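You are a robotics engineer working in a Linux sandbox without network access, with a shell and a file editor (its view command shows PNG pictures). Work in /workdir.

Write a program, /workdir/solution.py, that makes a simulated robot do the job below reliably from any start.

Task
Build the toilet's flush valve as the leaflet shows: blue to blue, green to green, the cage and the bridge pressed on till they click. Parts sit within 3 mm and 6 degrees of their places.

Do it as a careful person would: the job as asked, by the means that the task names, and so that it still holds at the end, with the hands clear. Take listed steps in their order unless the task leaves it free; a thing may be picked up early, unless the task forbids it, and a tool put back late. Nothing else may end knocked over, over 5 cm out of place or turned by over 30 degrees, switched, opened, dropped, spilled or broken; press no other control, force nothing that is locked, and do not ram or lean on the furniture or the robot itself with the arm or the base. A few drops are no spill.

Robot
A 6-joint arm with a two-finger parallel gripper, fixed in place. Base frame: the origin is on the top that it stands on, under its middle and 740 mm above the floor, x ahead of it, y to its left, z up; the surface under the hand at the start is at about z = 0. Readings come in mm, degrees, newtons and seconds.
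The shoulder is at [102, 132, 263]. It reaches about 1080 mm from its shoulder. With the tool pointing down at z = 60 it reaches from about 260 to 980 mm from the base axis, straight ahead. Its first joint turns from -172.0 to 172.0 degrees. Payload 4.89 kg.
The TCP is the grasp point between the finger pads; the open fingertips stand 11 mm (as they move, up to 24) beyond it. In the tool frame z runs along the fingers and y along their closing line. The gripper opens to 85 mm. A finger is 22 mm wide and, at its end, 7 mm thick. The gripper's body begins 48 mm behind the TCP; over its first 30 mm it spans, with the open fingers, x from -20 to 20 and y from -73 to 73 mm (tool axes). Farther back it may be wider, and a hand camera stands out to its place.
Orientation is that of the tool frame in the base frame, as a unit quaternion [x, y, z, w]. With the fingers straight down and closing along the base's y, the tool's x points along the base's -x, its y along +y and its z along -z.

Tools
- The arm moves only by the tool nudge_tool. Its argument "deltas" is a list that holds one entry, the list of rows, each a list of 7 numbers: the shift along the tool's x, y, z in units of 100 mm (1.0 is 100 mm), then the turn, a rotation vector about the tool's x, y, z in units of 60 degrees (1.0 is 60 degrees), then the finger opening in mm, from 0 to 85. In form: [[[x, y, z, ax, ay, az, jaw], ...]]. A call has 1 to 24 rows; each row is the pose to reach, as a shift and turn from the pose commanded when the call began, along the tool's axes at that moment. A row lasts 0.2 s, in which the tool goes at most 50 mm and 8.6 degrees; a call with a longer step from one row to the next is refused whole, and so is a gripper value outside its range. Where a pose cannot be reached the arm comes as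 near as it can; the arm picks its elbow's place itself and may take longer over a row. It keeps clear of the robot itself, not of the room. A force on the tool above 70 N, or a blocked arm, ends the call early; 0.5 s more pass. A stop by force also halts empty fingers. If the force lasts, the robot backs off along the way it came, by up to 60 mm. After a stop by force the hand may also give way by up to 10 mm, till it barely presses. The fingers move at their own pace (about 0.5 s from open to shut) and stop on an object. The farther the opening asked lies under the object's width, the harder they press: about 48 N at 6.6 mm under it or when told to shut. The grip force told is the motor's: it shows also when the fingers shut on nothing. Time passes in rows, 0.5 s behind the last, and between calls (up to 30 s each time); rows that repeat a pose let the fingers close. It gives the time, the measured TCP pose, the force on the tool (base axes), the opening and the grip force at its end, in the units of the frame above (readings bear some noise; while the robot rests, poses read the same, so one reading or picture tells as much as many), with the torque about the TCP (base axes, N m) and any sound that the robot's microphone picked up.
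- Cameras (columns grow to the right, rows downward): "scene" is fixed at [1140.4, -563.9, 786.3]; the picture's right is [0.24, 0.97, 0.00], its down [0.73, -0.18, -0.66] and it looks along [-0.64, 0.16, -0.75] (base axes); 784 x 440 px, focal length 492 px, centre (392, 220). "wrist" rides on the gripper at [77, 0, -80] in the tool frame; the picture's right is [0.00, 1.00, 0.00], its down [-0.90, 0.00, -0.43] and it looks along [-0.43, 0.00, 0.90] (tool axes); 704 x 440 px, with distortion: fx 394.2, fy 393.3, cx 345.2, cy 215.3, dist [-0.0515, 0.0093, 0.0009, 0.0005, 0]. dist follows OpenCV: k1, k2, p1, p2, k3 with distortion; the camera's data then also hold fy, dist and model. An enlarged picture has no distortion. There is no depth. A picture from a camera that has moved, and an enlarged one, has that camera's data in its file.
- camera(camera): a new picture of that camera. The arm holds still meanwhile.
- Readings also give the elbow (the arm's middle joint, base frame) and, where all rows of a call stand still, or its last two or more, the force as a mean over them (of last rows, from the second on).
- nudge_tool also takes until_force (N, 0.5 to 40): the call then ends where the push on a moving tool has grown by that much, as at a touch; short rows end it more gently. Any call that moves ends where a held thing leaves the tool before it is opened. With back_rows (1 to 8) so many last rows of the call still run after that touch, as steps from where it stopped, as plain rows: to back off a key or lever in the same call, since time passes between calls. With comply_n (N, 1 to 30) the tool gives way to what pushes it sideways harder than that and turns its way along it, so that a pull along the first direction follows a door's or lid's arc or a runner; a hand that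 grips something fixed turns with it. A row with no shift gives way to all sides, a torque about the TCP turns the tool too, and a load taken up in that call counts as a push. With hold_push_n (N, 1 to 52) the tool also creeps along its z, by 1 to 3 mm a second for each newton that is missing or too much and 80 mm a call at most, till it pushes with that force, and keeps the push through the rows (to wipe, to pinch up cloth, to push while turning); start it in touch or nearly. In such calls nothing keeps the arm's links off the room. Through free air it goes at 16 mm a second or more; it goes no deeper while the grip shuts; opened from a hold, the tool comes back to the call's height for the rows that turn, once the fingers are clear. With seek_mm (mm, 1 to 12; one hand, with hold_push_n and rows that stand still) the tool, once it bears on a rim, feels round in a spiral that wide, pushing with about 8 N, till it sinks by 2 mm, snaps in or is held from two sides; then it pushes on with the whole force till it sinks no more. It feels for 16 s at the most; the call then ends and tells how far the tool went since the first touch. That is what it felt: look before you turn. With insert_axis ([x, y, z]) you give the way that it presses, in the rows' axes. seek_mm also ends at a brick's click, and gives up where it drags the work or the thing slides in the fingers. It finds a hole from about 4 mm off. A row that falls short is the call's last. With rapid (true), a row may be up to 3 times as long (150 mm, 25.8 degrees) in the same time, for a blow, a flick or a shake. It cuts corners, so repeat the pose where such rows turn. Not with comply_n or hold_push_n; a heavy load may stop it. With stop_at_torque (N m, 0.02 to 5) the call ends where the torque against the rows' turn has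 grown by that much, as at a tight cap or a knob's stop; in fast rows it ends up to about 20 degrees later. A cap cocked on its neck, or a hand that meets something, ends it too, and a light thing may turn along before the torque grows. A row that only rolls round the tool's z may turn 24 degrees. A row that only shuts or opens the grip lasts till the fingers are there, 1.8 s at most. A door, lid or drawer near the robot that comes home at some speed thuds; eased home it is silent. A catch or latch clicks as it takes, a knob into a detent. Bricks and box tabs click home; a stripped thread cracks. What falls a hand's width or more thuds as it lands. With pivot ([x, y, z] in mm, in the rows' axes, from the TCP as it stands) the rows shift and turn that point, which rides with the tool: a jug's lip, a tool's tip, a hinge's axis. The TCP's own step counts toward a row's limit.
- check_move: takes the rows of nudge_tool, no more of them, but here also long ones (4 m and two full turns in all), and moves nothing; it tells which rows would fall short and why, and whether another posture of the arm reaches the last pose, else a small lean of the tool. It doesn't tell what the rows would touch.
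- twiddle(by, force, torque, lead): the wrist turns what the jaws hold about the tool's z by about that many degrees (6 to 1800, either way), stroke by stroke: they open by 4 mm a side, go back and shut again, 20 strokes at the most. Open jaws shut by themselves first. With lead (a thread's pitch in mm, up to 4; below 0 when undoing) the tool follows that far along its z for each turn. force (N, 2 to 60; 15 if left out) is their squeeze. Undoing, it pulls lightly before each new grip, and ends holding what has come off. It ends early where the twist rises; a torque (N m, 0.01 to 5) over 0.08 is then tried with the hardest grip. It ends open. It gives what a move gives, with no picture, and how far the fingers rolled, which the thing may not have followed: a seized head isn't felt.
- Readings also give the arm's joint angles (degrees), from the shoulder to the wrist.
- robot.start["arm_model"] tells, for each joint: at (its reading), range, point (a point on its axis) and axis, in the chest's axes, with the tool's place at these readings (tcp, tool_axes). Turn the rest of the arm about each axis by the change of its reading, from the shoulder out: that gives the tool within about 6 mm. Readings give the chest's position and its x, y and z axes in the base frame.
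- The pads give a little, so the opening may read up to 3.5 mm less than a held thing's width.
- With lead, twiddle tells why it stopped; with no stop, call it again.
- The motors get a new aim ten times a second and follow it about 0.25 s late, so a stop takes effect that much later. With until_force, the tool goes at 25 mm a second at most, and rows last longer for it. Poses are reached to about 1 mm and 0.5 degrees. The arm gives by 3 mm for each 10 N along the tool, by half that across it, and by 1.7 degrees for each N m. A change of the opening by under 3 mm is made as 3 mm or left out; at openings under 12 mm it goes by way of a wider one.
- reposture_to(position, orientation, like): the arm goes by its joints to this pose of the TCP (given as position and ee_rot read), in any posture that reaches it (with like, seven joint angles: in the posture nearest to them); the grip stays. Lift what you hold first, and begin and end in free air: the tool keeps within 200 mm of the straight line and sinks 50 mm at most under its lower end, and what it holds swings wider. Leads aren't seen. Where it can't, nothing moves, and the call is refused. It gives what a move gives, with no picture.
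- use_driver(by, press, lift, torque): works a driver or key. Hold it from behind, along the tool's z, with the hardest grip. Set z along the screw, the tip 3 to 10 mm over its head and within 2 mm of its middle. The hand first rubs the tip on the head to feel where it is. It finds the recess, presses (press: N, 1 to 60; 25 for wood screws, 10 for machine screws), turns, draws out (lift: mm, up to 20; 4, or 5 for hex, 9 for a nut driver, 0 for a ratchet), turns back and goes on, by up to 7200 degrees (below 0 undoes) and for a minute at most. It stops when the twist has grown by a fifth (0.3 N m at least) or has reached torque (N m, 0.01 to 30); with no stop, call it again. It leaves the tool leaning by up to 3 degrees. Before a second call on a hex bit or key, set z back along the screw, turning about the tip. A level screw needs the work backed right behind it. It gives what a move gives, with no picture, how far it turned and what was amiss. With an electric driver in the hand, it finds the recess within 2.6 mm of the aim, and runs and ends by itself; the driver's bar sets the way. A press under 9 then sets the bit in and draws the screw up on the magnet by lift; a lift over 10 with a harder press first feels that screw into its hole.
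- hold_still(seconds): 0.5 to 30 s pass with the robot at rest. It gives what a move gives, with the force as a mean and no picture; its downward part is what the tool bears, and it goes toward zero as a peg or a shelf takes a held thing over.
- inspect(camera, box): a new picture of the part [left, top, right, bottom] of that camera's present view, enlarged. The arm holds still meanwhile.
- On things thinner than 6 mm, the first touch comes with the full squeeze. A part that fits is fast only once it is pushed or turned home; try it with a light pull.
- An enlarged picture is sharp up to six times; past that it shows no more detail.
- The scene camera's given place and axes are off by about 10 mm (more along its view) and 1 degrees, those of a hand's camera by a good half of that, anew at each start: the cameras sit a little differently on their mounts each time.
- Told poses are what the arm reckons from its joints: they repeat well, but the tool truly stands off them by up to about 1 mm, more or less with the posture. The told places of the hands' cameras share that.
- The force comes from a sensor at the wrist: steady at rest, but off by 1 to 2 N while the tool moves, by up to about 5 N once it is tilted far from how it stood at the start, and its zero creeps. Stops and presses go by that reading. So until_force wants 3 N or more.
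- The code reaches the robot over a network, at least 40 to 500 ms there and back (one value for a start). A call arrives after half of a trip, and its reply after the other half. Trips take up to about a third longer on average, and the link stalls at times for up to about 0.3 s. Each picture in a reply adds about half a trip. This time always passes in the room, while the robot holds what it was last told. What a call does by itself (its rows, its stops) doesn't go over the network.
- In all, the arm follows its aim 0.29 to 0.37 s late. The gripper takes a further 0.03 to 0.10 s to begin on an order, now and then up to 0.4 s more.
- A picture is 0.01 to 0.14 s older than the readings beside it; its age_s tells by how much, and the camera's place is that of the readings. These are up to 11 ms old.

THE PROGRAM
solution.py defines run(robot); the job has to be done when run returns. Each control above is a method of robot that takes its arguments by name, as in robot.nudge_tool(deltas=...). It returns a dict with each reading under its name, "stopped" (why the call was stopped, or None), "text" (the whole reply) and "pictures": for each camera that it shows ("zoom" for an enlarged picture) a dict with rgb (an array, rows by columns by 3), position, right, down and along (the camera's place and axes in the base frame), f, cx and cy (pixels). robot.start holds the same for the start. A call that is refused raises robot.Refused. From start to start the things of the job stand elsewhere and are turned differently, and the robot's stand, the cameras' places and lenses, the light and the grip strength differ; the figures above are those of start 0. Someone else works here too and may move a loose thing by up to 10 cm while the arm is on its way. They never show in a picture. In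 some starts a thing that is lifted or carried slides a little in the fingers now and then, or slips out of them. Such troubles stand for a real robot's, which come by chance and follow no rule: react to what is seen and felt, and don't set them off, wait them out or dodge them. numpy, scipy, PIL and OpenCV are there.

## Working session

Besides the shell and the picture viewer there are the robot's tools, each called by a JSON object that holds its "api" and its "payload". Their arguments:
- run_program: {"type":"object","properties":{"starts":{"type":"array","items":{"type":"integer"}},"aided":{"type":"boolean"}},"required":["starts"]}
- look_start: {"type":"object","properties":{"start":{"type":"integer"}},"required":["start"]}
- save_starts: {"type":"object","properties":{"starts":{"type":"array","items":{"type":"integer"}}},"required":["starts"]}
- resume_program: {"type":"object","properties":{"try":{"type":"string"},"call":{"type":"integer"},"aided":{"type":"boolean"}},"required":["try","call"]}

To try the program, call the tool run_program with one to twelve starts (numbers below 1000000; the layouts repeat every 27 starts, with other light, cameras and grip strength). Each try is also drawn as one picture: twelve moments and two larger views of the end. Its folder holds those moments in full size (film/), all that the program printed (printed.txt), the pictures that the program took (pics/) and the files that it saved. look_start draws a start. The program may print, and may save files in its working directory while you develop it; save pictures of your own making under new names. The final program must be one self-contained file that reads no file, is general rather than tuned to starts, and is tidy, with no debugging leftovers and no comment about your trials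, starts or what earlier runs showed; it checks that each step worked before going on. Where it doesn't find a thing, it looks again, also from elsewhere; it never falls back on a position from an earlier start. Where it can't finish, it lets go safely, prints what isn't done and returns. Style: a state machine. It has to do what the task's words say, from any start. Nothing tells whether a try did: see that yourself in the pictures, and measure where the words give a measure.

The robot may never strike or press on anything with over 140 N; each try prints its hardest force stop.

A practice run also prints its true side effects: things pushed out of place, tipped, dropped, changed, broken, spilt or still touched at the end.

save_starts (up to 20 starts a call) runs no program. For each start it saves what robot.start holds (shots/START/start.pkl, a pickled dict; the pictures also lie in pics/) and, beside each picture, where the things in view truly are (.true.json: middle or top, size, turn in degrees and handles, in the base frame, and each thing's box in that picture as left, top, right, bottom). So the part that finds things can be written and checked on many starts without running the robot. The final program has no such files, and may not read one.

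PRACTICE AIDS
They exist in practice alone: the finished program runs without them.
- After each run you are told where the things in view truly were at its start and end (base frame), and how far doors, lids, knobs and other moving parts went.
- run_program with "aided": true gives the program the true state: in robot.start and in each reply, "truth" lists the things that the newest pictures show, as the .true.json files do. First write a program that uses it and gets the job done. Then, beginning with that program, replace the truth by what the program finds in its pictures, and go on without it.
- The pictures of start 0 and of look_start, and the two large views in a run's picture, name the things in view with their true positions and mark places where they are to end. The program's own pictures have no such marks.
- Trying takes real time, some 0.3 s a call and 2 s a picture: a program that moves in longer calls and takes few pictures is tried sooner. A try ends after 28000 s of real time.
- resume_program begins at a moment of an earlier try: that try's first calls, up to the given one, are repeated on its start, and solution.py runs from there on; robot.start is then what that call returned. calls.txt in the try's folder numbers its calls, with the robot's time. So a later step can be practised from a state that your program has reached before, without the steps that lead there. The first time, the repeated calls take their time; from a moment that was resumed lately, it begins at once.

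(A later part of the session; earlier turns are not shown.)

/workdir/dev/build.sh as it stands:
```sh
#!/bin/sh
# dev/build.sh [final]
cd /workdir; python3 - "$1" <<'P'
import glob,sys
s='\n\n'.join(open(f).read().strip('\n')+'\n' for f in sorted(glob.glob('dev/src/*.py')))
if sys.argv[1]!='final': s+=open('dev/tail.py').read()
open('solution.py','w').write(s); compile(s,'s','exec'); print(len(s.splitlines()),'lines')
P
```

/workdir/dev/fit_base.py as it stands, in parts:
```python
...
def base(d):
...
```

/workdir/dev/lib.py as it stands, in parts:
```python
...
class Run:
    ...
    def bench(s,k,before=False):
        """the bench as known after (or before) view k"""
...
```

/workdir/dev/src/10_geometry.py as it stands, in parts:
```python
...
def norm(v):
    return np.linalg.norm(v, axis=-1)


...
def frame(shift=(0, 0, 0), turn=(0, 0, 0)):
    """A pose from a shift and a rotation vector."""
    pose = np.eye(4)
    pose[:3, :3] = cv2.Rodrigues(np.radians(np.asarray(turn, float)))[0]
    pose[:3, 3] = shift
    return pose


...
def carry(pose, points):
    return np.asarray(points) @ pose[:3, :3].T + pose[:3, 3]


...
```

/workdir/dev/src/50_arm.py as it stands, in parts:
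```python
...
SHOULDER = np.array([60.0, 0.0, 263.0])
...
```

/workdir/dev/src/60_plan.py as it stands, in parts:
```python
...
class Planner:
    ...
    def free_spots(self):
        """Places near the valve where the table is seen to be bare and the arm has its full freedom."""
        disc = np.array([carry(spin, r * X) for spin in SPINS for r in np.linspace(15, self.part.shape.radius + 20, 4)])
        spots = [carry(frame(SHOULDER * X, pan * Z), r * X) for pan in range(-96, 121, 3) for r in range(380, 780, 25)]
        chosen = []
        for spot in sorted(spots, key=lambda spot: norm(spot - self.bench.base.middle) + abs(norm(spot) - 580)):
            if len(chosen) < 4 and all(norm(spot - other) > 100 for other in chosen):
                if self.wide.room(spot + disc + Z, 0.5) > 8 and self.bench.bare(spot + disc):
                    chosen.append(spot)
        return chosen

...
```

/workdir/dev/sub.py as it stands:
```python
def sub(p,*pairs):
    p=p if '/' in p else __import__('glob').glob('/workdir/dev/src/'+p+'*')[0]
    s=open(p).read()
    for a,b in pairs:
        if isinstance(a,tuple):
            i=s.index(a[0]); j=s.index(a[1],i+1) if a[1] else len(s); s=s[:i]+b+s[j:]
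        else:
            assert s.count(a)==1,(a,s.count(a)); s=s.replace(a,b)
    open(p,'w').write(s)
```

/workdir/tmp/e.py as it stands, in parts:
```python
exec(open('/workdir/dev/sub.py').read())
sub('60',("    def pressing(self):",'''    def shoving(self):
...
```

```bash
cd /workdir; cat dev/src/80_job.py dev/src/70_hand.py
```

```text
# ---------------------------------------------------------------- the job

VISITS = dict(decide=50, search=30, align=24, scan=4)  # how often a state may come up for one part, if not 8 times
LIGHT, FIRM, PUSHES = 7, 12, (26, 38, 50)  # newtons: a touch, a part sliding home, and a click


class Job:
    """A state machine: each state is a method that returns the next state, or None at the end."""

    def __init__(self, robot):
        self.hand, self.bench, self.visits = Hand(robot), Bench(), Counter()
        self.grasping, self.move = Move(), Move()  # the last grasp, and the grasp or delivery under way
        self.hold, self.tilt = None, 0  # how the part is held, and how it lay before
        self.on_valve, self.felt_home, self.unseen = False, False, 0  # what is known of the part once it is let go
        self.failures, self.leads, self.unclicked = [], [], []

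    def run(self):
        state = self.survey
        while state:
            self.visits[state.__name__] += 1
            if self.visits[state.__name__] > VISITS.get(state.__name__, 8):
                state = self.give_up
            try:
                state = state()
            except self.hand.robot.Refused:
                state = None if state == self.give_up else self.recover
            if state and self.hold and not self.hand.gripping:
                state = self.slipped
        undone = [f"the {part.name} is not fitted" for part in self.bench.parts]
        undone += [f"the {part.name} did not click" for part in self.unclicked]
        print("Not done: " + "; ".join(undone) if undone else "The valve is built.")

    # ---- states

    def survey(self):
        """Finds the large things with the scene camera, moving the arm aside if it hides some."""
        self.bench = bench = Bench()
        bench.sketch(bench.add(self.hand.scene(), bench.scene_camera))
        if posture_for(self.hand.pose) is None or self.hand.joints[0] < -100:
            self.hand.unfold()
        wanted = [bench.base] if self.visits["survey"] > 2 else [bench.base, bench.leaflet, *bench.trays]
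        if placed(*wanted) == wanted:
            return self.calibrate
        self.step_aside(self.visits["survey"])
        return self.survey

    def calibrate(self):
        views = []
        for _ in range(3):
            if not self.travel(viewpoint(self.bench, self.hand.joints, self.bench.base.middle, 300, unlike=views)):
                return self.recover
            views.append(self.picture())
        return self.take_stock if self.bench.calibrate(views) else self.survey

    def take_stock(self):
        """Looks into the trays and finds the parts, the most striking ones first."""
        bench = self.bench
        for tray in placed(*bench.trays):
            if self.travel(viewpoint(bench, self.hand.joints, tray.middle, 340)):
                self.picture()
        bench.settle()
        for part in sorted(bench.parts, key=lambda part: (GREY in part.shape.colours, -part.height)):
            bench.find(part, bench.views[-3:])
        return self.decide

    def decide(self):
        """Picks the next step from what is known."""
        if not self.bench.settled:
            return self.survey
        if not self.bench.parts:
            return self.finish
        if self.bench.base.pose is None:
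            return self.search
        if self.hold or self.on_valve:
            return self.bring if self.hold else self.check
        if self.part.pose is None:
            return self.search
        self.move = self.planner().taking()
        return self.approach if self.move.cost < NEVER else self.shove

    def search(self):
        """Looks with the wrist camera at the next place where the valve or the part may be."""
        sought = self.sought
        if not self.leads:
            return self.scan
        if self.travel(viewpoint(self.bench, self.hand.joints, self.leads.pop(0), 370, unlike=self.bench.views[-1:])):
            self.look(sought)
        if sought.pose is not None:
            self.leads = []
        return self.decide

    def scan(self):
        """Gathers places to search: what the scene camera shows of the kind, and the surroundings of the trays."""
        bench, sought = self.bench, self.sought
        self.step_aside(self.visits["scan"])
        view = bench.add(self.hand.scene(), bench.scene_camera)
        spots = [carry(pose, sought.shape.middle) for _, pose in bench.candidates(sought, view)[:3]]
        spots += [thing.middle for thing in placed(bench.base, *bench.trays)]
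        spots += view.patches(view.unexplained(bench.scenery), sought.shape)
        for spot in spots:
            if all(norm(spot - lead) > 110 for lead in self.leads):
                self.leads.append(spot)
        return self.search

    def shove(self):
        """Where the fingers have no room, looks again, and if need be pushes the part a little way into the open."""
        hand, part = self.hand, self.part
        if not self.travel(viewpoint(self.bench, hand.joints, part.middle, 280, unlike=self.bench.views[-1:])):
            part.pose = None
            return self.recover
        self.look(part)
        if self.sought.pose is None or self.planner().taking().cost < NEVER:
            return self.decide
        self.move, hand.opening = self.planner().shoving(), 0
        if self.move.cost == NEVER or self.come_down(self.move.tool, LOOSE_HEIGHT) > 3:
            return self.recover
        hand.follow(between(self.move.tool, self.move.goal, 3), until_force=LIGHT / 2)
        part.set_down(frame((hand.pose - self.move.tool)[:3, 3] * (1, 1, 0)) @ part.pose, len(self.bench.views))
        self.rise_to(LOOSE_HEIGHT)
        return self.shove

    def approach(self):
        """Looks at the part from just above it, and amends the plan to what it sees."""
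        part, expected = self.part, self.part.middle
        self.hand.opening = self.move.opening
        if not self.travel(self.lookout(part, 0.55, LOOSE_HEIGHT)):
            return self.recover
        self.look(part)
        if part.pose is None or self.bench.base.pose is None or norm(part.middle - expected) > 15:
            if part.pose is None:
                self.leads = [expected]
                self.failures.append(self.move.tool)
            return self.decide
        planner = self.planner()
        same = planner.taking([[self.move.hold]])
        self.move = same if same.cost < self.move.cost + 12 else planner.taking()
        return self.grasp if self.move.cost < NEVER else self.decide

    def grasp(self):
        hand, part, move = self.hand, self.part, self.move
        hand.opening = move.opening
        if self.come_down(move.tool, LOOSE_HEIGHT) < 2.5:
            hand.grip(move.hold.width - part.squeeze)
            if hand.gripping and abs(hand.width - move.hold.width) < 5:
                self.grasping, self.hold, self.tilt = move, move.hold, angle(part.pose[:3, 2], Z)
                part.set_down(None, len(self.bench.views))
                hand.clicked = False
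                return self.decide if self.rise_to(LOOSE_HEIGHT, 9) else self.recover
            hand.grip(move.opening)
        return self.recover

    def bring(self):
        """Carries the part to its seat, or to a bare place where it can be taken better."""
        self.move = self.planner().delivery(self.hold, self.tilt)
        if self.move.cost == NEVER:
            self.failures += [self.grasping.tool] * 2
            self.move = self.grasping
            return self.put_back
        lookout = self.lookout(self.bench.base, 0.35 * self.move.fitting, self.headway)
        return self.align if self.travel(lookout) else self.recover

    def align(self):
        """Looks at the held part and the valve together, until the part stands right over its place."""
        planned = self.move
        self.look(self.bench.base if planned.fitting else None)
        if self.bench.base.pose is None:
            self.leads = [planned.goal[:3, 3]]
            return self.decide
        self.move = self.planner().amended(planned, self.hold, self.tilt)
        if self.move.cost == NEVER or norm(self.move.goal[:3, 3] - planned.goal[:3, 3]) > 15:
            return self.decide
        way = inverse(self.hand.pose) @ self.gate
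        if norm(way[:3, 3]) < 30 and norm(turn_of(way)) < 5 or not self.move.fitting:
            return self.insert
        return self.align if self.come_down(self.gate, self.headway) < 25 else self.recover

    def insert(self):
        hand, gate, move = self.hand, self.gate, self.move
        if not move.fitting:
            return self.release if self.come_down(raised(move.tool, -1), self.headway) < 10 else self.recover
        end = raised(move.tool, 0 if move.short else -1.5)
        near = raised(end, min(6, gate[2, 3] - end[2, 3]))
        hand.follow(between(hand.pose, gate, 5) + [gate] + between(gate, near, 3.2) + between(near, end, 1.6), until_force=FIRM)
        return self.release if self.way_left < 3 else self.stuck

    def stuck(self):
        """The part has met something: it backs off for another look, and every other time feels for the way first."""
        hand = self.hand
        if self.visits["stuck"] % 2 == 0:
            hand.seek()
            hand.follow(between(hand.pose, raised(hand.pose, -self.way_left - 1.5), 3.5), until_force=FIRM)
            if self.way_left < 3:
                return self.release
            self.failures.append(self.move.tool)
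        hand.rise(self.gate[2, 3] + 8 - hand.pose[2, 3], 8)
        return self.decide if self.visits["stuck"] % 4 == 0 else self.align

    def release(self):
        """Lets the part go, unless a look shows that the valve is no longer under it."""
        if self.move.fitting:
            share, mark = self.picture().agreement(self.bench.base, self.bench.scenery)
            if share > 0.15 and mark < GOOD - 0.1 and self.visits["release"] < 4:
                self.rise_to(self.headway)
                return self.decide
        self.on_valve = self.move.fitting
        self.let_go(self.move.goal, self.move.opening)
        return self.press if self.on_valve and self.part.clicks and not self.hand.clicked else self.decide

    def put_back(self):
        """Sets the part down where it was taken from."""
        self.come_down(self.grasping.tool, LOOSE_HEIGHT)
        self.let_go(self.hand.pose @ inverse(self.hold.pose), self.grasping.opening)
        return self.decide

    def check(self):
        """Looks whether the part sits on its seat."""
        bench, part = self.bench, self.part
        part.pose = bench.base.pose @ frame(part.seat)
        unlike = bench.views[-1:] * (self.visits["check"] > 1)
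        if not self.travel(viewpoint(bench, self.hand.joints, part.middle, 220, -12, unlike, part)):
            return self.recover
        self.leads = [part.middle]
        view = self.look(bench.base)
        if bench.base.pose is None:
            return self.decide
        off, pressed = bench.on_valve(part, view), self.visits["press"] >= 3
        centred = off is not None and norm(off[:2, 3]) < 3
        straight = centred and angle(off[:3, 2], Z) < 6
        home = straight and off[2, 3] < 2.5 or self.felt_home and (centred or off is None)
        if home and (self.hand.clicked or pressed or not part.clicks):
            return self.tick_off
        self.unseen = self.unseen + 1 if off is None else 0
        if self.unseen == 1:
            return self.check
        worth_a_touch = straight or home or self.unseen == 2 or centred and not self.visits["press"]
        self.on_valve = worth_a_touch and not pressed and self.planner().pressing().cost < NEVER
        return self.press if self.on_valve else self.decide

    def press(self):
        """Pushes the part down from above: gently, or harder and harder until it clicks."""
        hand, part = self.hand, self.part
        self.move = self.planner().pressing()
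        if self.move.cost == NEVER:
            return self.decide
        hand.opening = part.press
        if self.come_down(raised(self.move.tool, -6), self.headway) < 12 and hand.touched and part.clicks:
            for force in PUSHES:
                if not hand.clicked:
                    hand.push(force)
        self.felt_home = (hand.touched or hand.clicked) and abs(self.way_left) < 2
        hand.rise(35)
        return self.decide

    def tick_off(self):
        if self.part.clicks and not self.hand.clicked:
            self.unclicked.append(self.part)
        self.bench.join(self.part)
        self.on_valve, self.failures, self.leads = False, [], []
        self.visits.clear()
        return self.decide

    def slipped(self):
        """The part has left the fingers: it is on the valve or somewhere below the hand."""
        place, base = carry(self.hand.pose @ inverse(self.hold.pose), self.part.shape.middle), self.bench.base
        self.on_valve = base.pose is not None and norm((place - base.middle)[:2]) < 90
        self.leads = [place * (1, 1, 0)]
        self.let_go(None, min(85, self.hold.width + LET_GO))
        return self.decide

    def recover(self):
        """After a move that failed, the hand goes up, and the pose that it aimed at is shunned if that happens again."""
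        if self.move.tool is not None:
            self.failures.append(self.move.tool)
        if not self.rise_to(SAFE_HEIGHT) or self.visits["recover"] % 4 == 0:
            self.hand.unfold()
        return self.decide

    def give_up(self):
        if self.hold:
            self.put_back()
        return self.finish()

    def finish(self):
        self.rise_to(SAFE_HEIGHT + 60)

    # ---- what the states share

    @property
    def part(self):
        return self.bench.parts[0]

    @property
    def sought(self):
        return self.bench.base if self.bench.base.pose is None else self.part

    @property
    def headway(self):
        """The height from which the hand comes down on the valve."""
        top = self.bench.base.shape.skin[:, 2].max()
        return 20 + (max(top, self.part.seat[2] + self.part.height + 10) if self.on_valve else top)

    @property
    def gate(self):
        """The tool's pose with the part just above where it meets the valve."""
        return raised(self.move.goal, self.part.entry - self.part.seat[2] + 6) @ self.hold.pose

    @property
    def way_left(self):
        return self.hand.pose[2, 3] - self.move.tool[2, 3]

    def planner(self):
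        return Planner(self.bench, self.part, self.hand.joints, self.failures[1:], self.visits["release"])

    def things_in_hand(self, tool):
        things = [Thing(hand_shape(round(self.hold.width if self.hold else self.hand.opening)), tool)]
        return things + ([Thing(self.part.shape, tool @ inverse(self.hold.pose))] if self.hold else [])

    def points(self):
        """Points of the hand and its load, in the tool's frame."""
        return np.vstack([carry(thing.pose, thing.shape.skin[::3]) for thing in self.things_in_hand(np.eye(4))])

    def picture(self):
        view = self.bench.add(self.hand.picture(), self.bench.wrist_camera)
        view.hand = self.things_in_hand(self.hand.pose)
        return view

    def look(self, focus):
        """Takes a picture and brings up to date what is known of the hold and of the bench."""
        view = self.picture()
        if self.hold:
            self.hold = self.bench.between_fingers(self.hold, view)
            view.hand = self.things_in_hand(self.hand.pose)
        self.bench.review(view, focus, self.part if self.hold or self.on_valve else None)
        return view

    def above(self, tool, height):
        """The pose over this one at which hand and load are that high."""
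        return arm_at(ascent(tool, height - carry(tool, self.points())[:, 2].min())[-1])[0]

    def lookout(self, thing, enough, height):
        """A pose over the planned one, drawn back along the fingers if the camera needs that to see enough of the thing."""
        terrain, options = Surroundings(self.bench), []
        for back in (0, 50, 100, 150):
            pose = self.move.tool @ frame(-back * Z)
            if back == 0 or posture_for(pose) is not None:
                pose = self.above(pose, height)
                if back == 0 or terrain.room(carry(pose, self.points())) > 16:
                    share = self.bench.foresee(thing, pose, self.things_in_hand(pose))
                    options.append((min(share, enough) - back / 2000, pose))
        return max(options, key=first)[1]

    def travel(self, goal):
        """Goes over all that is in the way, and high if something tall isn't found; tells whether it came there."""
        if goal is None:
            return False
        bench = self.bench
        heights = (310,) if bench.leaflet.pose is None or bench.base.pose is None else (0, SAFE_HEIGHT, 230, 310)
        stride = STRIDE * (0.6 if self.hold else 1)
        return self.hand.follow(route(Surroundings(bench), self.hand.pose, goal, self.points(), heights, stride))

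    def come_down(self, tool, height):
        """Goes over the pose and feels its way down to it; how far from it the tool stays."""
        way = inverse(self.hand.pose) @ tool
        beside = norm((self.hand.pose - tool)[:2, 3]) > 20 or norm(turn_of(way)) > 12
        if not beside or self.travel(self.above(tool, height)):
            way = ascent(tool, self.hand.pose[2, 3] - tool[2, 3], 5)
            self.hand.follow([arm_at(joints)[0] for joints in way[-1:] + way[::-1]], until_force=LIGHT)
        return norm((self.hand.pose - tool)[:3, 3])

    def rise_to(self, height, stride=15):
        return self.hand.rise(height - carry(self.hand.pose, self.points())[:, 2].min(), stride)

    def let_go(self, pose, opening):
        self.hold, self.felt_home, self.unseen = None, False, 0
        self.part.set_down(pose, len(self.bench.views))
        self.hand.grip(opening)
        self.rise_to(self.headway if self.on_valve else LOOSE_HEIGHT)

    def step_aside(self, count):
        """Swings the arm out of the scene camera's way, to one side or the other."""
        x, y, _ = self.bench.views[0].told[:3, 3]
        toward, terrain = np.degrees(np.arctan2(y, x)), Surroundings(self.bench)
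        wanted = sorted((toward - 75, toward + 55), key=abs)[(count - 1) % 2]
        pan = min(terrain.pans, key=lambda pan: abs(pan - wanted) + 10 * max(0, 30 - terrain.shoulder_room(pan)))
        self.travel(arm_at(drawn_in(pan, self.hand.joints[5]))[0])


def run(robot):
    Job(robot).run()
# ---------------------------------------------------------------- moving

def between(start, goal, stride):
    """Poses along the straight way to the goal, a row apart."""
    way = inverse(start) @ goal
    count = int(length_in_rows(way, stride)) + 1
    return [start @ frame(way[:3, 3] * k / count, turn_of(way) * k / count) for k in range(1, count + 1)]


class Hand:
    """The robot's moves, and what it last reported."""

    def __init__(self, robot):
        self.robot, self.opening, self.clicked, self.touched = robot, 85, False, False
        self.note(robot.start)
        self.aim = self.pose  # the pose last commanded, from which the rows count

    def note(self, reply):
        self.clicked |= "snap" in str(reply.get("heard"))
        if "position" in reply:
            self.pose = frame(reply["position"], Rotation.from_quat(reply["ee_rot"]).as_rotvec(degrees=True))
            self.joints = np.delete(reply["joint angles"], 2)
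            self.width, self.gripping = reply["grip_width"], reply["grip_force"] > 2
        return reply

    def picture(self):
        """An undistorted picture of the wrist camera, whose place also tells the tool's pose most exactly."""
        picture = self.note(self.robot.inspect(camera="wrist", box=[0, 0, 704, 440]))["pictures"]["zoom"]
        self.pose = pose_of(picture) @ inverse(CAMERA)
        self.reckon(self.aim)
        return picture

    def scene(self):
        return self.note(self.robot.camera(camera="scene"))["pictures"]["scene"]

    def rows(self, poses, **options):
        """One call through these poses; tells whether it ran to its end."""
        ways = [inverse(self.aim) @ pose for pose in poses]
        rows = [np.r_[way[:3, 3] / 100, turn_of(way) / 60, self.opening].tolist() for way in ways]
        self.touched = bool(self.note(self.robot.nudge_tool(deltas=[rows], **options))["stopped"])
        self.reckon(self.pose if self.touched or "hold_push_n" in options else poses[-1])
        return not self.touched

    def reckon(self, aim):
        """Draws the commanded pose a little toward the measured one, or all the way if the arm fell short."""
        miss = inverse(aim) @ self.pose
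        close = norm(miss[:3, 3]) < 4 and norm(turn_of(miss)) < 2
        self.aim = aim @ frame(0.25 * miss[:3, 3], 0.25 * turn_of(miss)) if close else self.pose

    def follow(self, poses, **options):
        """Goes through the poses; tells whether it came to the last one."""
        while poses:
            lead = between(self.aim, poses[0], STRIDE + 4)[:-1]
            chunk, poses = (lead + poses)[:20], (lead + poses)[20:]
            if not self.rows(chunk + chunk[-1:], **options) or norm(self.pose[:3, 3] - chunk[-1][:3, 3]) > 20:
                return False
        return True

    def rise(self, by, stride=15):
        return self.follow([arm_at(joints)[0] for joints in ascent(self.pose, by, stride)[1:]])

    def grip(self, opening):
        self.opening = opening
        self.rows([self.aim] * 3)

    def push(self, force):
        self.rows([self.aim] * 7, hold_push_n=force)

    def seek(self):
        """Feels round on a rim for the way down."""
        self.rows([self.aim] * 3, hold_push_n=8, seek_mm=4, insert_axis=(-self.pose[2, :3]).tolist())

    def unfold(self):
        """Goes by the joints to a posture high above the table, clear of the robot's own mast."""
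        joints = drawn_in(self.joints[0], self.joints[5])
        pose = arm_at(joints)[0]
        self.note(self.robot.reposture_to(position=pose[:3, 3].tolist(), like=np.insert(joints, 2, 0).tolist(),
                                          orientation=Rotation.from_matrix(pose[:3, :3]).as_quat().tolist()))
        self.aim = self.pose
```

```bash
cd /workdir; cat dev/src/40_bench.py dev/src/50_arm.py
```

```text
# ---------------------------------------------------------------- what is known of the bench

LEVEL = (8, 8, 0, 0, 0, 8)
FINE = (1.5, 1, 0.7, 0.5, 0.4, 0.3)
GOOD = 0.42


class Fixture(Thing):
    """A thing that stands on the table and is not to be moved."""

    def __init__(self, name, shape):
        super().__init__(shape, doubt=LEVEL)
        self.name, self.rests = name, [np.eye(4)]


class Base(Fixture):
    """The valve's base, with all that is fitted to it."""

    def __init__(self):
        super().__init__("base", base_shape())

    def floor(self, point):
        return PLATE[2] * (np.abs(carry(inverse(self.pose), point)[:2]) < PLATE[:2]).all()


class Tray(Fixture):
    def __init__(self):
        super().__init__("tray", tray_shape())

    def floor(self, point):
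        return TRAY_FLOOR * (np.abs(carry(inverse(self.pose), point)[:2]) < TRAY).all()


class Grip(NamedTuple):
    """Two opposite faces of a part, from a low to a high z and half a breadth to each side."""

    width: float
    low: float
    high: float
    half: float = 0
    turn: float = 0  # of the closing line from the part's y
    offset: float = 0  # of the fingers' middle along the closing line


class Part(Thing):
    """A piece of the valve."""

    seat = None  # its foot on the base when it is fitted
    entry = 0  # the height of its foot at which it meets the valve
    grips = ()  # where it can be taken
    squeeze = 6  # how far under its width the fingers close
    plays = (8, 14, 22, 32, 42)  # how far over its width they may be open before
    sway = (4, 1)  # how far it may slide along the pads, and tip across them
    headroom = 1.5  # how near the fingertips may come to what it lies on
    lean = 60  # how far the hand may lean while it fits the part
    drop = 0  # how far the part may be left to slide home
    press = 0  # the opening of the fingers when they press it down
    clicks = False  # whether it has to be pressed till it clicks
    tilts = (0 * Y, 90 * Y, 180 * Y)  # the ways in which it can lie
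    wobble = 5  # how far askew of those it may be
    perch = 0  # how far above the floor a rim or a holder may bear it
    stands = True  # whether it can be put down upright
    reversible = False  # whether it is the same upside down

    def __init__(self, name, shape, **traits):
        super().__init__(shape)
        vars(self).update(traits, name=name)
        self.rests = rests_of(shape, self.tilts) + [frame(0.7 * self.perch * Z)] * (self.perch > 5)
        self.set_down(None, 0)

    @property
    def height(self):
        return 2 * self.shape.middle[2]

    def set_down(self, pose, since):
        self.pose, self.since, self.resting = pose, since, True
        self.doubt = (6, 6, 6, self.wobble, self.wobble, self.wobble * bool(self.shape.boxes))


def valve_parts():
    """The parts in the leaflet's order. The seal is taken by its wall, so that it stays round."""
    a_float = dict(entry=ROD_TOP, grips=[Grip(37, 0, 28)], press=14, tilts=(0 * Y, 90 * Y), wobble=2, reversible=True)
    a_button = dict(entry=140, squeeze=5, lean=80, drop=8, wobble=1.5, perch=4, stands=False)
    return [
        Part("seal", seal_shape(), seat=(0, 0, 30), entry=36, grips=[Grip(13.2, 0, 9, offset=s * 17.1) for s in (-1, 1)],
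             squeeze=5, plays=(8, 14), sway=(1, 6), headroom=0.2, lean=13, drop=4, press=32, tilts=(0 * Y, 90 * Y),
             wobble=8, reversible=True),
        Part("overflow tube", tube_shape(), seat=(0, 0, 26), entry=39, grips=[Grip(24, 30, 76)], press=16,
             tilts=(0 * Y, 100.5 * Y, 48 * Y, 180 * Y), perch=1),
        Part("cage", cage_shape(), seat=(0, 0, 18), entry=102, grips=[Grip(57, 44, 86)], squeeze=7, press=34, clicks=True),
        Part("blue float", float_shape(BLUE), seat=(-ROD, 0, 40), **a_float),
        Part("green float", float_shape(GREEN), seat=(ROD, 0, 66), **a_float),
        Part("bridge", bridge_shape(), seat=(0, 0, 104), entry=ROD_TOP, squeeze=7, clicks=True,
             grips=[Grip(38, 2, 36, turn=turn) for turn in (0, 180)] + [Grip(79.4, 12, 36, 17, turn) for turn in (90, 270)],
             tilts=(0 * X, 90 * X, -90 * X, 180 * X, 25 * X, -25 * X, 10 * Y, -10 * Y), wobble=8, perch=14),
        Part("blue button", button_shape(BLUE, 13.35, 5.4), seat=(-20, 0, 116), grips=[Grip(26.7, 15, 35)], **a_button),
        Part("green button", button_shape(GREEN, 9.3, 3.85), seat=(20, 0, 116), grips=[Grip(18.6, 15, 35)], **a_button),
    ]


class Bench:
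    """All pictures so far, and the poses of the things that they show. A thing that isn't found has no pose."""

    def __init__(self):
        self.views, self.wrist_camera, self.scene_camera = [], Camera(), Camera()
        self.base, self.leaflet = Base(), Fixture("leaflet", leaflet_shape())
        self.trays = [Tray(), Tray()]
        self.parts = valve_parts()  # those that are yet to be fitted
        self.stand, self.settled = Thing(stand_shape(), np.eye(4)), False

    @property
    def scenery(self):
        return placed(self.stand, self.base, self.leaflet, *self.trays, *self.parts)

    def add(self, picture, camera):
        self.views.append(View(picture, camera, len(self.views)))
        return self.views[-1]

    def witnesses(self, thing, most=4):
        """The newest wrist views that show the thing as it now stands."""
        return [view for view in self.views if view.camera is self.wrist_camera and view.number >= thing.since
                and view.shows(view.pixels(thing.middle), -thing.shape.radius)][-most:]

    def rating(self, thing, views):
        shares, marks = np.reshape([view.agreement(thing, self.scenery) for view in views], (-1, 2)).T
        return shares @ marks / (shares.sum() + 0.15)

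    def candidates(self, thing, view, poses=None):
        """(rating, pose) of likely places of the thing in this view, the best first."""
        kept, thing.pose = thing.pose, None
        found = []
        for thing.pose in poses or view.guesses(thing, self.scenery):
            adjust([thing], [view], self.scenery, np.geomspace(thing.shape.radius / 40 + 1, 0.5, 16))
            found.append((self.rating(thing, [view]), thing.pose))
        thing.pose = kept
        return sorted(found, key=first, reverse=True)

    def choose(self, thing, found, witnesses):
        """Gives the thing that one of the candidate poses which its witnesses bear out best, if they do at all."""
        best = (GOOD, None)
        for _, thing.pose in sorted(found, key=first, reverse=True)[:6]:
            views = witnesses or self.witnesses(thing)
            adjust([thing], views, self.scenery, (2, 2) + FINE)
            best = max(best, (self.rating(thing, views), thing.pose), key=first)
        thing.pose = best[1]

    def find(self, thing, views, poses=None):
        """Searches the views for the thing."""
        found = [pair for view in views for pair in self.candidates(thing, view, poses)]
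        self.choose(thing, found, views if len(views) == 1 else None)

    def track(self, thing, view, share, strict):
        """Refits the thing with a new view that shows this share of it; older views count while they agree."""
        older, least = [other for other in self.witnesses(thing) if other is not view], GOOD * share / (share + 0.15)
        found = self.candidates(thing, view, [thing.pose])
        if thing in self.parts or found[0][0] < least:
            found += self.candidates(thing, view)
        rating, pose = max(found, key=first)
        if rating < least:
            thing.pose = None if thing not in self.trays and (strict or rating < least / 2) else thing.pose
            return
        if thing is not self.base:
            self.choose(thing, found, older + [view])
        if (thing is self.base or thing.pose is None or self.rating(thing, [view]) < rating - 0.06
                or self.rating(thing, older) < GOOD):
            thing.pose, thing.since = pose, view.number

    def review(self, view, focus, ignored):
        """Checks what a new view shows, refits the thing in focus, and looks out for what is missing."""
        for thing in placed(self.base, *self.trays, *self.parts):
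            share, mark = view.agreement(thing, self.scenery)
            doubtful = share > 0.6 and mark < GOOD and view.is_near(thing) and thing is not ignored
            if doubtful or thing is focus and share > 0.2:
                self.track(thing, view, share, thing in (focus, self.base))
        for thing in (self.base, *self.parts):
            if thing.pose is None and thing is not ignored:
                thing.set_down(None, view.number)
                self.find(thing, [view])

    def foresee(self, thing, tool, hand):
        """The share of the thing that the wrist camera would see with the tool and the hand's things at this pose."""
        view = copy.copy([view for view in self.views if view.camera is self.wrist_camera][-1])
        view.told, view.hand = tool @ CAMERA, hand
        return view.outline(thing, self.scenery)[2]

    def between_fingers(self, hold, view):
        """The hold as the view shows it: nearly as it was, unless the part has clearly slid or swung between the pads."""
        (hand, held), view.hand = view.hand, view.hand[:1]
        tool, expected, valve = hand.pose, held.pose, placed(self.base)
        held.doubt = np.repeat((0.12, 0.25), 3)
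        adjust([held], [view], valve, FINE)
        best = max((view.agreement(held, valve)[1] + 0.05, held.pose), (GOOD - 0.05, expected), key=first)
        (across, closing), (slide, tip) = np.abs(hold.pose[:3, :2].T), hold.part.sway
        held.doubt = np.r_[np.maximum(slide * (1 - closing), 0.5), np.maximum(1 + 6 * closing, tip * across)]
        held.doubt[5] *= bool(held.shape.boxes)
        pads = carry(tool, (tip_of(hold.width) - 10) * Z)
        for down, swing in itertools.product(range(0, 3 * slide, 5), (0, -9, 9, -18, 18)):
            held.pose = frame(-down * Z) @ turned_about(pads, swing * tool[:3, 1]) @ expected
            adjust([held], [view], valve, (3, 2.5, 2, 2) + FINE + FINE[-2:])
            change = inverse(expected) @ held.pose
            rating = view.agreement(held, valve)[1] - 0.004 * norm(change[:3, 3]) - 0.002 * norm(turn_of(change))
            best = max(best, (rating, held.pose), key=first)
        return Hold(hold.part, inverse(best[1]) @ tool, hold.width)

    def on_valve(self, part, view):
        """Fits the part on its way down the valve; its pose against its seat, or None if it isn't there."""
        seat = self.base.pose @ frame(part.seat)
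        part.resting, part.doubt = False, (0.3, 0.3, 5, 3, 3, 1 * bool(part.shape.boxes))
        poses = [raised(seat, height) for height in spread(0, part.entry - part.seat[2], 5)]
        rating, part.pose = self.candidates(part, view, poses)[0]
        part.set_down(part.pose if rating > GOOD - 0.1 else None, part.since)
        part.resting = part.pose is None
        return None if part.pose is None else inverse(seat) @ part.pose

    def join(self, part):
        """Makes a fitted part a piece of the base."""
        self.parts.remove(part)
        self.base.shape = self.base.shape.joined(part.shape, part.seat)

    def bare(self, points):
        """Whether a picture shows nothing but the table at all these points."""
        for view in self.views:
            pixels = view.pixels(points)
            if view.shows(pixels).all() and (sample(view.colours, pixels[None], cv2.INTER_NEAREST) == TABLE).all():
                return True
        return False

    def sketch(self, view):
        """Finds the large things roughly."""
        for thing in (self.base, *self.trays):
            if thing.pose is None:
                self.find(thing, [view])
        if self.leaflet.pose is None and self.base.pose is not None:
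            self.find(self.leaflet, [view], self.leaflet_poses(view))

    def leaflet_poses(self, view):
        """Poses in which the leaflet faces the base and has its printed seal on a red blob."""
        _, _, stats, middles = cv2.connectedComponentsWithStats((view.colours == RED).astype(np.uint8))
        poses = []
        for pixel, error in itertools.product(middles[1:][stats[1:, 4] > 20], (-24, -12, 0, 12, 24)):
            spot = view.on_level(pixel, PRINTED_SEAL[2] + error) - error * Z
            x, y, _ = spot - self.base.middle
            if 180 < np.hypot(x, y) < 500:
                facing = np.degrees(np.arctan2(-x, y))
                poses += [frame(spot, (facing + off) * Z) @ frame(-PRINTED_SEAL) for off in range(-18, 19, 6)]
        return poses

    def calibrate(self, views):
        """Works out from views of the base how the wrist camera sits, and with it where the large things stand."""
        base, rough = self.base, self.base.pose
        base.doubt = (8, 8, 8, 0.5, 0.5, 8)
        found = [(view, *pair) for view in views for pair in self.candidates(base, view)[:1] if pair[0] > GOOD]
        base.doubt = LEVEL
        if len(found) < 3:
            return False
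        terms = np.vstack([np.c_[-view.told[:3, :3], X, Y] for view, _, _ in found])
        solved = np.linalg.lstsq(terms, np.concatenate([pose[:3, 3] for _, _, pose in found]), rcond=0.02)[0]
        self.wrist_camera.pose = frame(solved[:3])
        base.pose = frame((*solved[3:], 0), turn_of(found[-1][2]) * Z)
        adjust([base], views, [], (4, 3, 3, 2, 2) + FINE + FINE[-2:], [self.wrist_camera])
        if min(self.rating(base, [view]) for view in views) < GOOD:
            base.pose, self.wrist_camera.pose = rough, np.eye(4)
            return False
        shift = frame(base.pose[:3, 3] - rough[:3, 3])
        for thing in placed(self.leaflet, *self.trays):
            thing.pose = shift @ thing.pose
        scene = self.views[0]
        self.scene_camera.pose = inverse(scene.told) @ shift @ scene.told
        return True

    def settle(self):
        """Fits the large things and both cameras to all views together, and tells the trays apart by their holders."""
        things = placed(self.base, self.leaflet, *self.trays)
        for thing in things[1:]:
            adjust([thing], self.witnesses(thing), things, np.geomspace(8, 1, 12))
        adjust(things, self.views[:1], things, np.geomspace(6, 1, 8), [self.scene_camera], fixed=things)
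        adjust(things, self.views, things, FINE, [self.wrist_camera, self.scene_camera])
        for tray in placed(*self.trays):
            options = [(self.rating(Thing(holders(Shape()), pose), self.witnesses(tray)), holders, pose)
                       for holders in (with_body_holders, with_top_holders)
                       for pose in (tray.pose, tray.pose @ frame(turn=180 * Z))]
            _, holders, tray.pose = max(options, key=first)
            tray.shape = holders(tray_shape())
        self.settled = True


def placed(*things):
    return [thing for thing in things if thing.pose is not None]
# ---------------------------------------------------------------- the arm

SHOULDER = np.array([60.0, 0.0, 263.0])
UPPER_ARM, FOREARM, OFFSET, LINK, HAND = 425, 392, 134, 100, 242
HOUSING = Shape().turned(ANY, [(60, 0), (60, 219)])  # of the shoulder; it swings out sideways
LOWEST_JOINTS = np.array([-106, -45, 22, -55, 30, -170])
HIGHEST_JOINTS = np.array([160, 105, 156, 262, 150, 170])


def joints_of(pose):
    """Pan, lift, elbow, pitch, bend and roll for a pose of the tool, or None if the arm is too short."""
    z = pose[:3, 2]
    wrist = pose[:3, 3] - HAND * z - SHOULDER
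    pan = np.arctan2(wrist[1], wrist[0]) - np.arcsin(OFFSET / max(OFFSET, np.hypot(*wrist[:2])))
    out, side = np.array([np.cos(pan), np.sin(pan), 0]), np.array([-np.sin(pan), np.cos(pan), 0])
    link = unit([-z[2] * side[1], z[2] * side[0], z @ out])
    ahead, up = wrist @ out - LINK * link @ out, wrist[2] - LINK * link[2]
    cosine = (ahead ** 2 + up ** 2 - UPPER_ARM ** 2 - FOREARM ** 2) / (2 * UPPER_ARM * FOREARM)
    if abs(cosine) > 1:
        return None
    elbow = np.arccos(cosine)
    lift = np.arctan2(ahead, up) - np.arctan2(FOREARM * np.sin(elbow), UPPER_ARM + FOREARM * cosine)
    pitch = lift + elbow + np.arctan2(link[2], link @ out)
    roll = np.arctan2(pose[:3, 1] @ link, -pose[:3, 0] @ link)
    return np.degrees([pan, lift, elbow, pitch, np.arccos(z @ side), roll])


def posture_for(pose):
    """The joints for a pose if the arm takes it without meeting itself or a joint's end, else None."""
    joints = joints_of(pose)
    if joints is None or norm((pose[:3, 3] - SHOULDER)[:2]) < 240:
        return None
    return joints if (joints > LOWEST_JOINTS).all() and (joints < HIGHEST_JOINTS).all() else None


def arm_at(joints):
    """The tool's pose, and the arm's links as (one end, other end, radius), the upper arm first."""
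    pan, lift, elbow, pitch, bend, roll = np.radians(joints)
    out, side = np.array([np.cos(pan), np.sin(pan), 0]), np.array([-np.sin(pan), np.cos(pan), 0])
    link = np.cos(pitch - lift - elbow) * out + np.sin(pitch - lift - elbow) * Z
    z = np.cos(bend) * side + np.sin(bend) * np.cross(side, link)
    x = -np.cos(roll) * link - np.sin(roll) * np.cross(z, link)
    middle = SHOULDER + UPPER_ARM * (np.sin(lift) * out + np.cos(lift) * Z)
    end = middle + FOREARM * (np.sin(lift + elbow) * out + np.cos(lift + elbow) * Z)
    corner = end + OFFSET * side
    wrist = corner + LINK * link
    pose = np.eye(4)
    pose[:3] = np.column_stack([x, np.cross(z, x), z, wrist + HAND * z])
    return pose, [(SHOULDER + 138 * side, middle + 138 * side, 54), (middle + 150 * side, middle, 60), (middle, end, 46),
                  (end - 15 * side, corner, 44), (corner - 20 * link, wrist, 44), (wrist - 20 * z, wrist + 60 * z, 43)]


def drawn_in(pan, roll):
    """A posture with the hand high and near the robot."""
    return np.array([np.clip(pan, -88, 140), -8, 108, 100, 90, np.clip(roll, -150, 150)])


BOWL = np.array([(np.sin(down) * np.cos(round_), np.sin(down) * np.sin(round_), -np.cos(down))
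                 for down in spread(0, np.pi / 2, 0.4) for round_ in spread(0, 2 * np.pi, 0.4 / (np.sin(down) + 0.1))[1:]])


def underside(links):
    """Points on the lower side of the links."""
    return np.vstack([(a + np.outer(spread(0, 1, 25 / norm(b - a)), b - a))[:, None] + r * BOWL
                      for a, b, r in links]).reshape(-1, 3)


@cache
def hand_points(opening):
    """Points on the fingers' ends, and on the rest of the hand."""
    skin = hand_shape(opening).skin
    ends = skin[:, 2] > tip_of(opening) - 36
    return skin[ends], skin[~ends][::3]


class Terrain:
    """A map of how high the things reach. What is above it can come down and go up again freely."""

    def __init__(self, things, centre, reach, cell, margins):
        self.corner, self.cell, self.margins = np.asarray(centre)[:2] - reach, cell, margins
        self.count = int(2 * reach / cell)
        heights = np.zeros((self.count, self.count), np.float32)
        for thing in things:
            points = carry(thing.pose, thing.shape.skin)
            np.maximum.at(heights, self.cells(points), points[:, 2])
        heights[[0, -1]] = heights[:, [0, -1]] = 0
        heights = cv2.morphologyEx(heights, cv2.MORPH_CLOSE, np.ones((int(4 / cell) | 1,) * 2, np.uint8))
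        self.maps = []
        for margin in margins:
            steps = np.arange(-int(margin / cell), int(margin / cell) + 1) * cell
            self.maps.append(cv2.dilate(heights, (np.hypot(steps, steps[:, None]) <= margin).astype(np.uint8)))

    def cells(self, points):
        return tuple(np.clip((points[:, :2] - self.corner) / self.cell, 0, self.count - 1).astype(int).T)

    def room(self, points, headroom=None):
        """The widest margin that the points keep sideways and, unless a headroom is given, above the map."""
        cells, room = self.cells(points), 0
        for margin, heights in zip(self.margins, self.maps):
            if (points[:, 2] - heights[cells]).min() < (headroom or margin):
                break
            room = margin
        return room


def near_terrain(things, centre):
    return Terrain(things, centre, 130, 1, (1.5, 2.3, 3.2, 4.5, 6, 9))


class Surroundings(Terrain):
    """The map of the whole bench, and the room that the shoulder has as the arm pans away from the base."""

    def __init__(self, bench, without=None):
        super().__init__([thing for thing in bench.scenery if thing is not without], (300, 0), 1250, 4, (4.1, 8.1, 16.1, 32.1))
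        self.pans, tall = np.arange(-120, 170, 3), np.zeros((1, 3))
        if bench.leaflet.pose is not None:
            tall = carry(bench.leaflet.pose, bench.leaflet.shape.skin[::5])
            tall = tall[(tall[:, 2] > 170) & (norm(tall - SHOULDER) < 300)]
        gaps = [HOUSING.gap(carry(inverse(frame(SHOULDER, pan * Z) @ frame(turn=-90 * X)), tall)) for pan in self.pans]
        x, y, _ = (bench.views[0].told[:3, 3] if bench.base.pose is None else bench.base.middle) - SHOULDER
        home = np.abs(self.pans - np.degrees(np.arctan2(y, x))).argmin()
        self.gaps = np.array([min(gaps[min(home, k):max(home, k) + 1] + [50]) for k in range(len(gaps))])

    def shoulder_room(self, pan):
        return np.interp(pan, self.pans, self.gaps)
```

```bash
cd /workdir; python3 - <<'P'
exec(open('/workdir/dev/sub.py').read())
sub('60',('''        spots = [carry(frame(SHOULDER * X, pan * Z), r * X) for pan in range(-96, 121, 3) for r in range(380, 780, 25)]
        chosen = []
        for spot in sorted(spots, key=lambda spot: norm(spot - self.bench.base.middle) + abs(norm(spot) - 580)):
''','''        spots, chosen = [], []
        for pan, reach in itertools.product(range(-96, 121, 3), range(380, 780, 25)):
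            spot = carry(frame(SHOULDER * X, pan * Z), reach * X)
            spots.append((norm(spot - self.bench.base.middle) + abs(norm(spot) - 580) + 10 * max(0, -75 - pan), spot))
        for _, spot in sorted(spots, key=first):
'''))
P
sh dev/build.sh; cat tmp/pl.py; cat tmp/rnd.py; cat dev/tail.py
```

```text
1949 lines
exec(open('/workdir/dev/lib.py').read())
for a in sys.argv[1:]:
    run,k=a.split(':'); R=Run(run); b=R.bench(int(k)); p=b.parts[0]
    if p.pose is None: b.find(p,[b.views[-1]])
    t0=time.time(); P=Planner(b,p,np.array([-60,0,100,100,90,0.])); m=P.taking(); print(a,p.name,p.middle,'cost %.0f'%m.cost,'%.0fs'%(time.time()-t0),end=' ')
    if m.tool is None: print(); continue
    d=P.delivery(m.hold,90); sw=turn_of(inverse(p.pose)@m.tool@inverse(m.hold.pose))
    print('lean %.0f'%lean_of(m.tool),'open',m.opening,'swivel',sw,'hold at',m.hold.pose[:3,3],'| deliv %.0f'%d.cost,d.fitting,'lean %.0f'%lean_of(d.tool),'short %.1f'%(d.tool-d.goal@d.hold.pose)[2,3]); del R
exec(open('/workdir/dev/lib.py').read())
def scenario(seed):
    rng=np.random.default_rng(seed); s=rng.choice([0,1,2,3,4,6,7,8,10,11,13,16]); i=seed%8
    b=light_bench(s)
    for p in b.parts[:i]: b.join(p)
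    p=b.parts[0]; home=p.middle; others=[t for t in b.scenery if t is not p]; T=None
    for _ in range(300):
        near=rng.random()<.4; c=b.base.middle if near else home; a=rng.uniform(0,6.3); spot=(c+rng.uniform(40,170 if near else 100)*np.array([np.cos(a),np.sin(a),0]))*(1,1,0)
        rest=p.rests[rng.choice([0,0,1,1,1,min(2,len(p.tilts)-1)] if i!=1 else [0,1,1])]
        if i==0 and rng.random()<.85: rest=p.rests[0]
        f=floor_at(spot,others); pose=frame(spot+f*Z,rng.uniform(0,360)*Z)@frame(-carry(rest,p.shape.middle)*(1,1,0))@rest
        T=near_terrain(others,spot)
        def free(pose):
            P=carry(pose,p.shape.skin); h=T.maps[0][T.cells(P)]; return (P[:,2]>h-.3).all() and abs(floor_at(carry(pose,p.shape.middle),others)-f)<.1
        if not free(pose) or not 330<norm(spot-SHOULDER*X)<1000: continue
        if rng.random()<.4:
            a=rng.uniform(0,6.3); st=frame((np.cos(a),np.sin(a),0))
            for _ in range(50):
                if free(st@pose): pose=st@pose
                else: pose=st@pose; break
        p.pose=pose; return s,b,p,near
RUNS={}
if __name__=='__main__':
    for seed in eval(sys.argv[1]):
        s,b,p,near=scenario(seed); t0=time.time(); P=Planner(b,p,np.array([-50,0,100,100,90,0.])); m=P.taking()
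        d=P.deliveries.get(m.hold)
        print(seed,s,p.name.replace(' ','_'),'near' if near else 'home',f"r{norm(p.middle[:2]-(60,0)):.0f} tilt{angle(p.pose[:3,2],Z):.0f} {time.time()-t0:.0f}s cost {m.cost:.0f}",'' if not d else f"{lean_of(m.tool):.0f}>{lean_of(d.tool):.0f}{'' if d.fitting else 'P' if d.goal[2,2]>.5 else 'L'}",flush=True)


# ---- dev wrapper
import pickle, time, traceback
class Tap:
    def __init__(s, robot):
        s.r, s.log, s.Refused, s.truth, s.t = robot, [], robot.Refused, {}, 0
        s.start = s.keep('start', {}, robot.start)
    def keep(s, name, kw, reply):
        reply = dict(reply); s.t = reply.get('time_s', s.t)
        for t in reply.get('truth') or []: s.truth[t['name']] = t
        pics = {k: dict(p, rgb=cv2.imencode('.png', np.ascontiguousarray(p['rgb']))[1]) for k, p in (reply.get('pictures') or {}).items() if name in ('inspect', 'camera')}
        s.log.append((name, kw, dict(reply, pictures=pics))); reply.pop('truth', None)
        if reply.get('stopped') or reply.get('heard'): TRACE.append(f"      #{len(s.log)-1} {str(reply.get('stopped'))[:90]} | {reply.get('heard')} F{reply.get('ft_force')}")
        return reply
    def __getattr__(s, name):
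        def call(**kw):
            try: return s.keep(name, kw, getattr(s.r, name)(**kw))
            except s.Refused as e:
                s.log.append((name, kw, 'refused ' + str(e))); TRACE.append('      REFUSED ' + name + ' ' + str(e)[:200]); raise
        return call
TRACE, SNAPS = [], []
STATES = 'survey calibrate take_stock decide search scan shove approach grasp bring align insert stuck release put_back check press tick_off slipped recover give_up finish'.split()
def traced(name, fn):
    def state(self):
        tap = self.hand.robot; c0 = time.process_time(); i = len(TRACE); TRACE.append(name)
        try: return fn(self)
        finally:
            b = self.bench; m = self.move; h = self.hand
            TRACE[i] = (f"{tap.t:6.1f} #{len(tap.log)-1} v{len(b.views)-1} {name} [{b.parts[0].name if b.parts else ''}] cpu{time.process_time()-c0:.0f} at {np.round(h.pose[:3,3],1).tolist()} w{h.width}"
                + (f" cost{m.cost:.0f} lean{lean_of(m.tool):.0f} open{m.opening} {'fit' if m.fitting else ''}" if m.tool is not None and name in ('decide','approach','bring','align') else ''))
            SNAPS.append(dict(state=name, call=len(tap.log)-1, view=len(b.views)-1, base=b.base.pose, parts={p.name: p.pose for p in b.parts}, cam=b.wrist_camera.pose, scam=b.scene_camera.pose, trays=[t.pose for t in b.trays], leaflet=b.leaflet.pose,
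                hold=self.hold and self.hold.pose, tool=m.tool, goal=m.goal, hand=h.pose))
    state.__name__ = name
    return state
for _n in STATES: setattr(Job, _n, traced(_n, getattr(Job, _n)))
_on = Bench.on_valve
def _on_valve(self, part, view):
    off = _on(self, part, view); TRACE.append('      off ' + ('none' if off is None else f"{np.round(off[:3,3],1).tolist()} tilt{angle(off[:3,2],Z):.1f} r{self.rating(part,[view]):.2f} base{self.rating(self.base,[view]):.2f}")); return off
Bench.on_valve = _on_valve
_bf = Bench.between_fingers
def _between(self, hold, view):
    new = _bf(self, hold, view); d = hold.pose @ inverse(new.pose); a = view.agreement(Thing(hold.part.shape, view.hand[0].pose @ inverse(new.pose)), placed(self.base))
    TRACE.append(f"      held {np.round(d[:3,3],1).tolist()} {np.round(turn_of(d),1).tolist()} share{a[0]:.2f} mark{a[1]:.2f}"); return new
Bench.between_fingers = _between
_tr = Bench.track
def _track(self, thing, view, share, strict):
    old = thing.middle; _tr(self, thing, view, share, strict)
    TRACE.append(f"      track {thing.name} share{share:.2f} " + ('LOST' if thing.pose is None else f"{np.round(thing.middle-old,1).tolist()} mark{view.agreement(thing,self.scenery)[1]:.2f}{' fresh' if thing.since==view.number else ''}"))
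Bench.track = _track
_rel = Job.release
def _release(self):
    n = len(self.bench.views); r = _rel(self)
    if len(self.bench.views) > n: TRACE.append('      under share%.2f mark%.2f' % self.bench.views[n].agreement(self.bench.base, placed(self.bench.base)))
    return r
_release.__name__ = 'release'; Job.release = _release
def run(robot):
    tap = Tap(robot); job = Job(tap)
    try: job.run()
    except Exception as e:
        TRACE.append(traceback.format_exc()); print('CRASH', repr(e)[:200])
    finally:
        open('trace.txt', 'w').write('\n'.join(TRACE) + '\n'); pickle.dump((tap.log, SNAPS), open('log.pkl', 'wb'))
    return job
```

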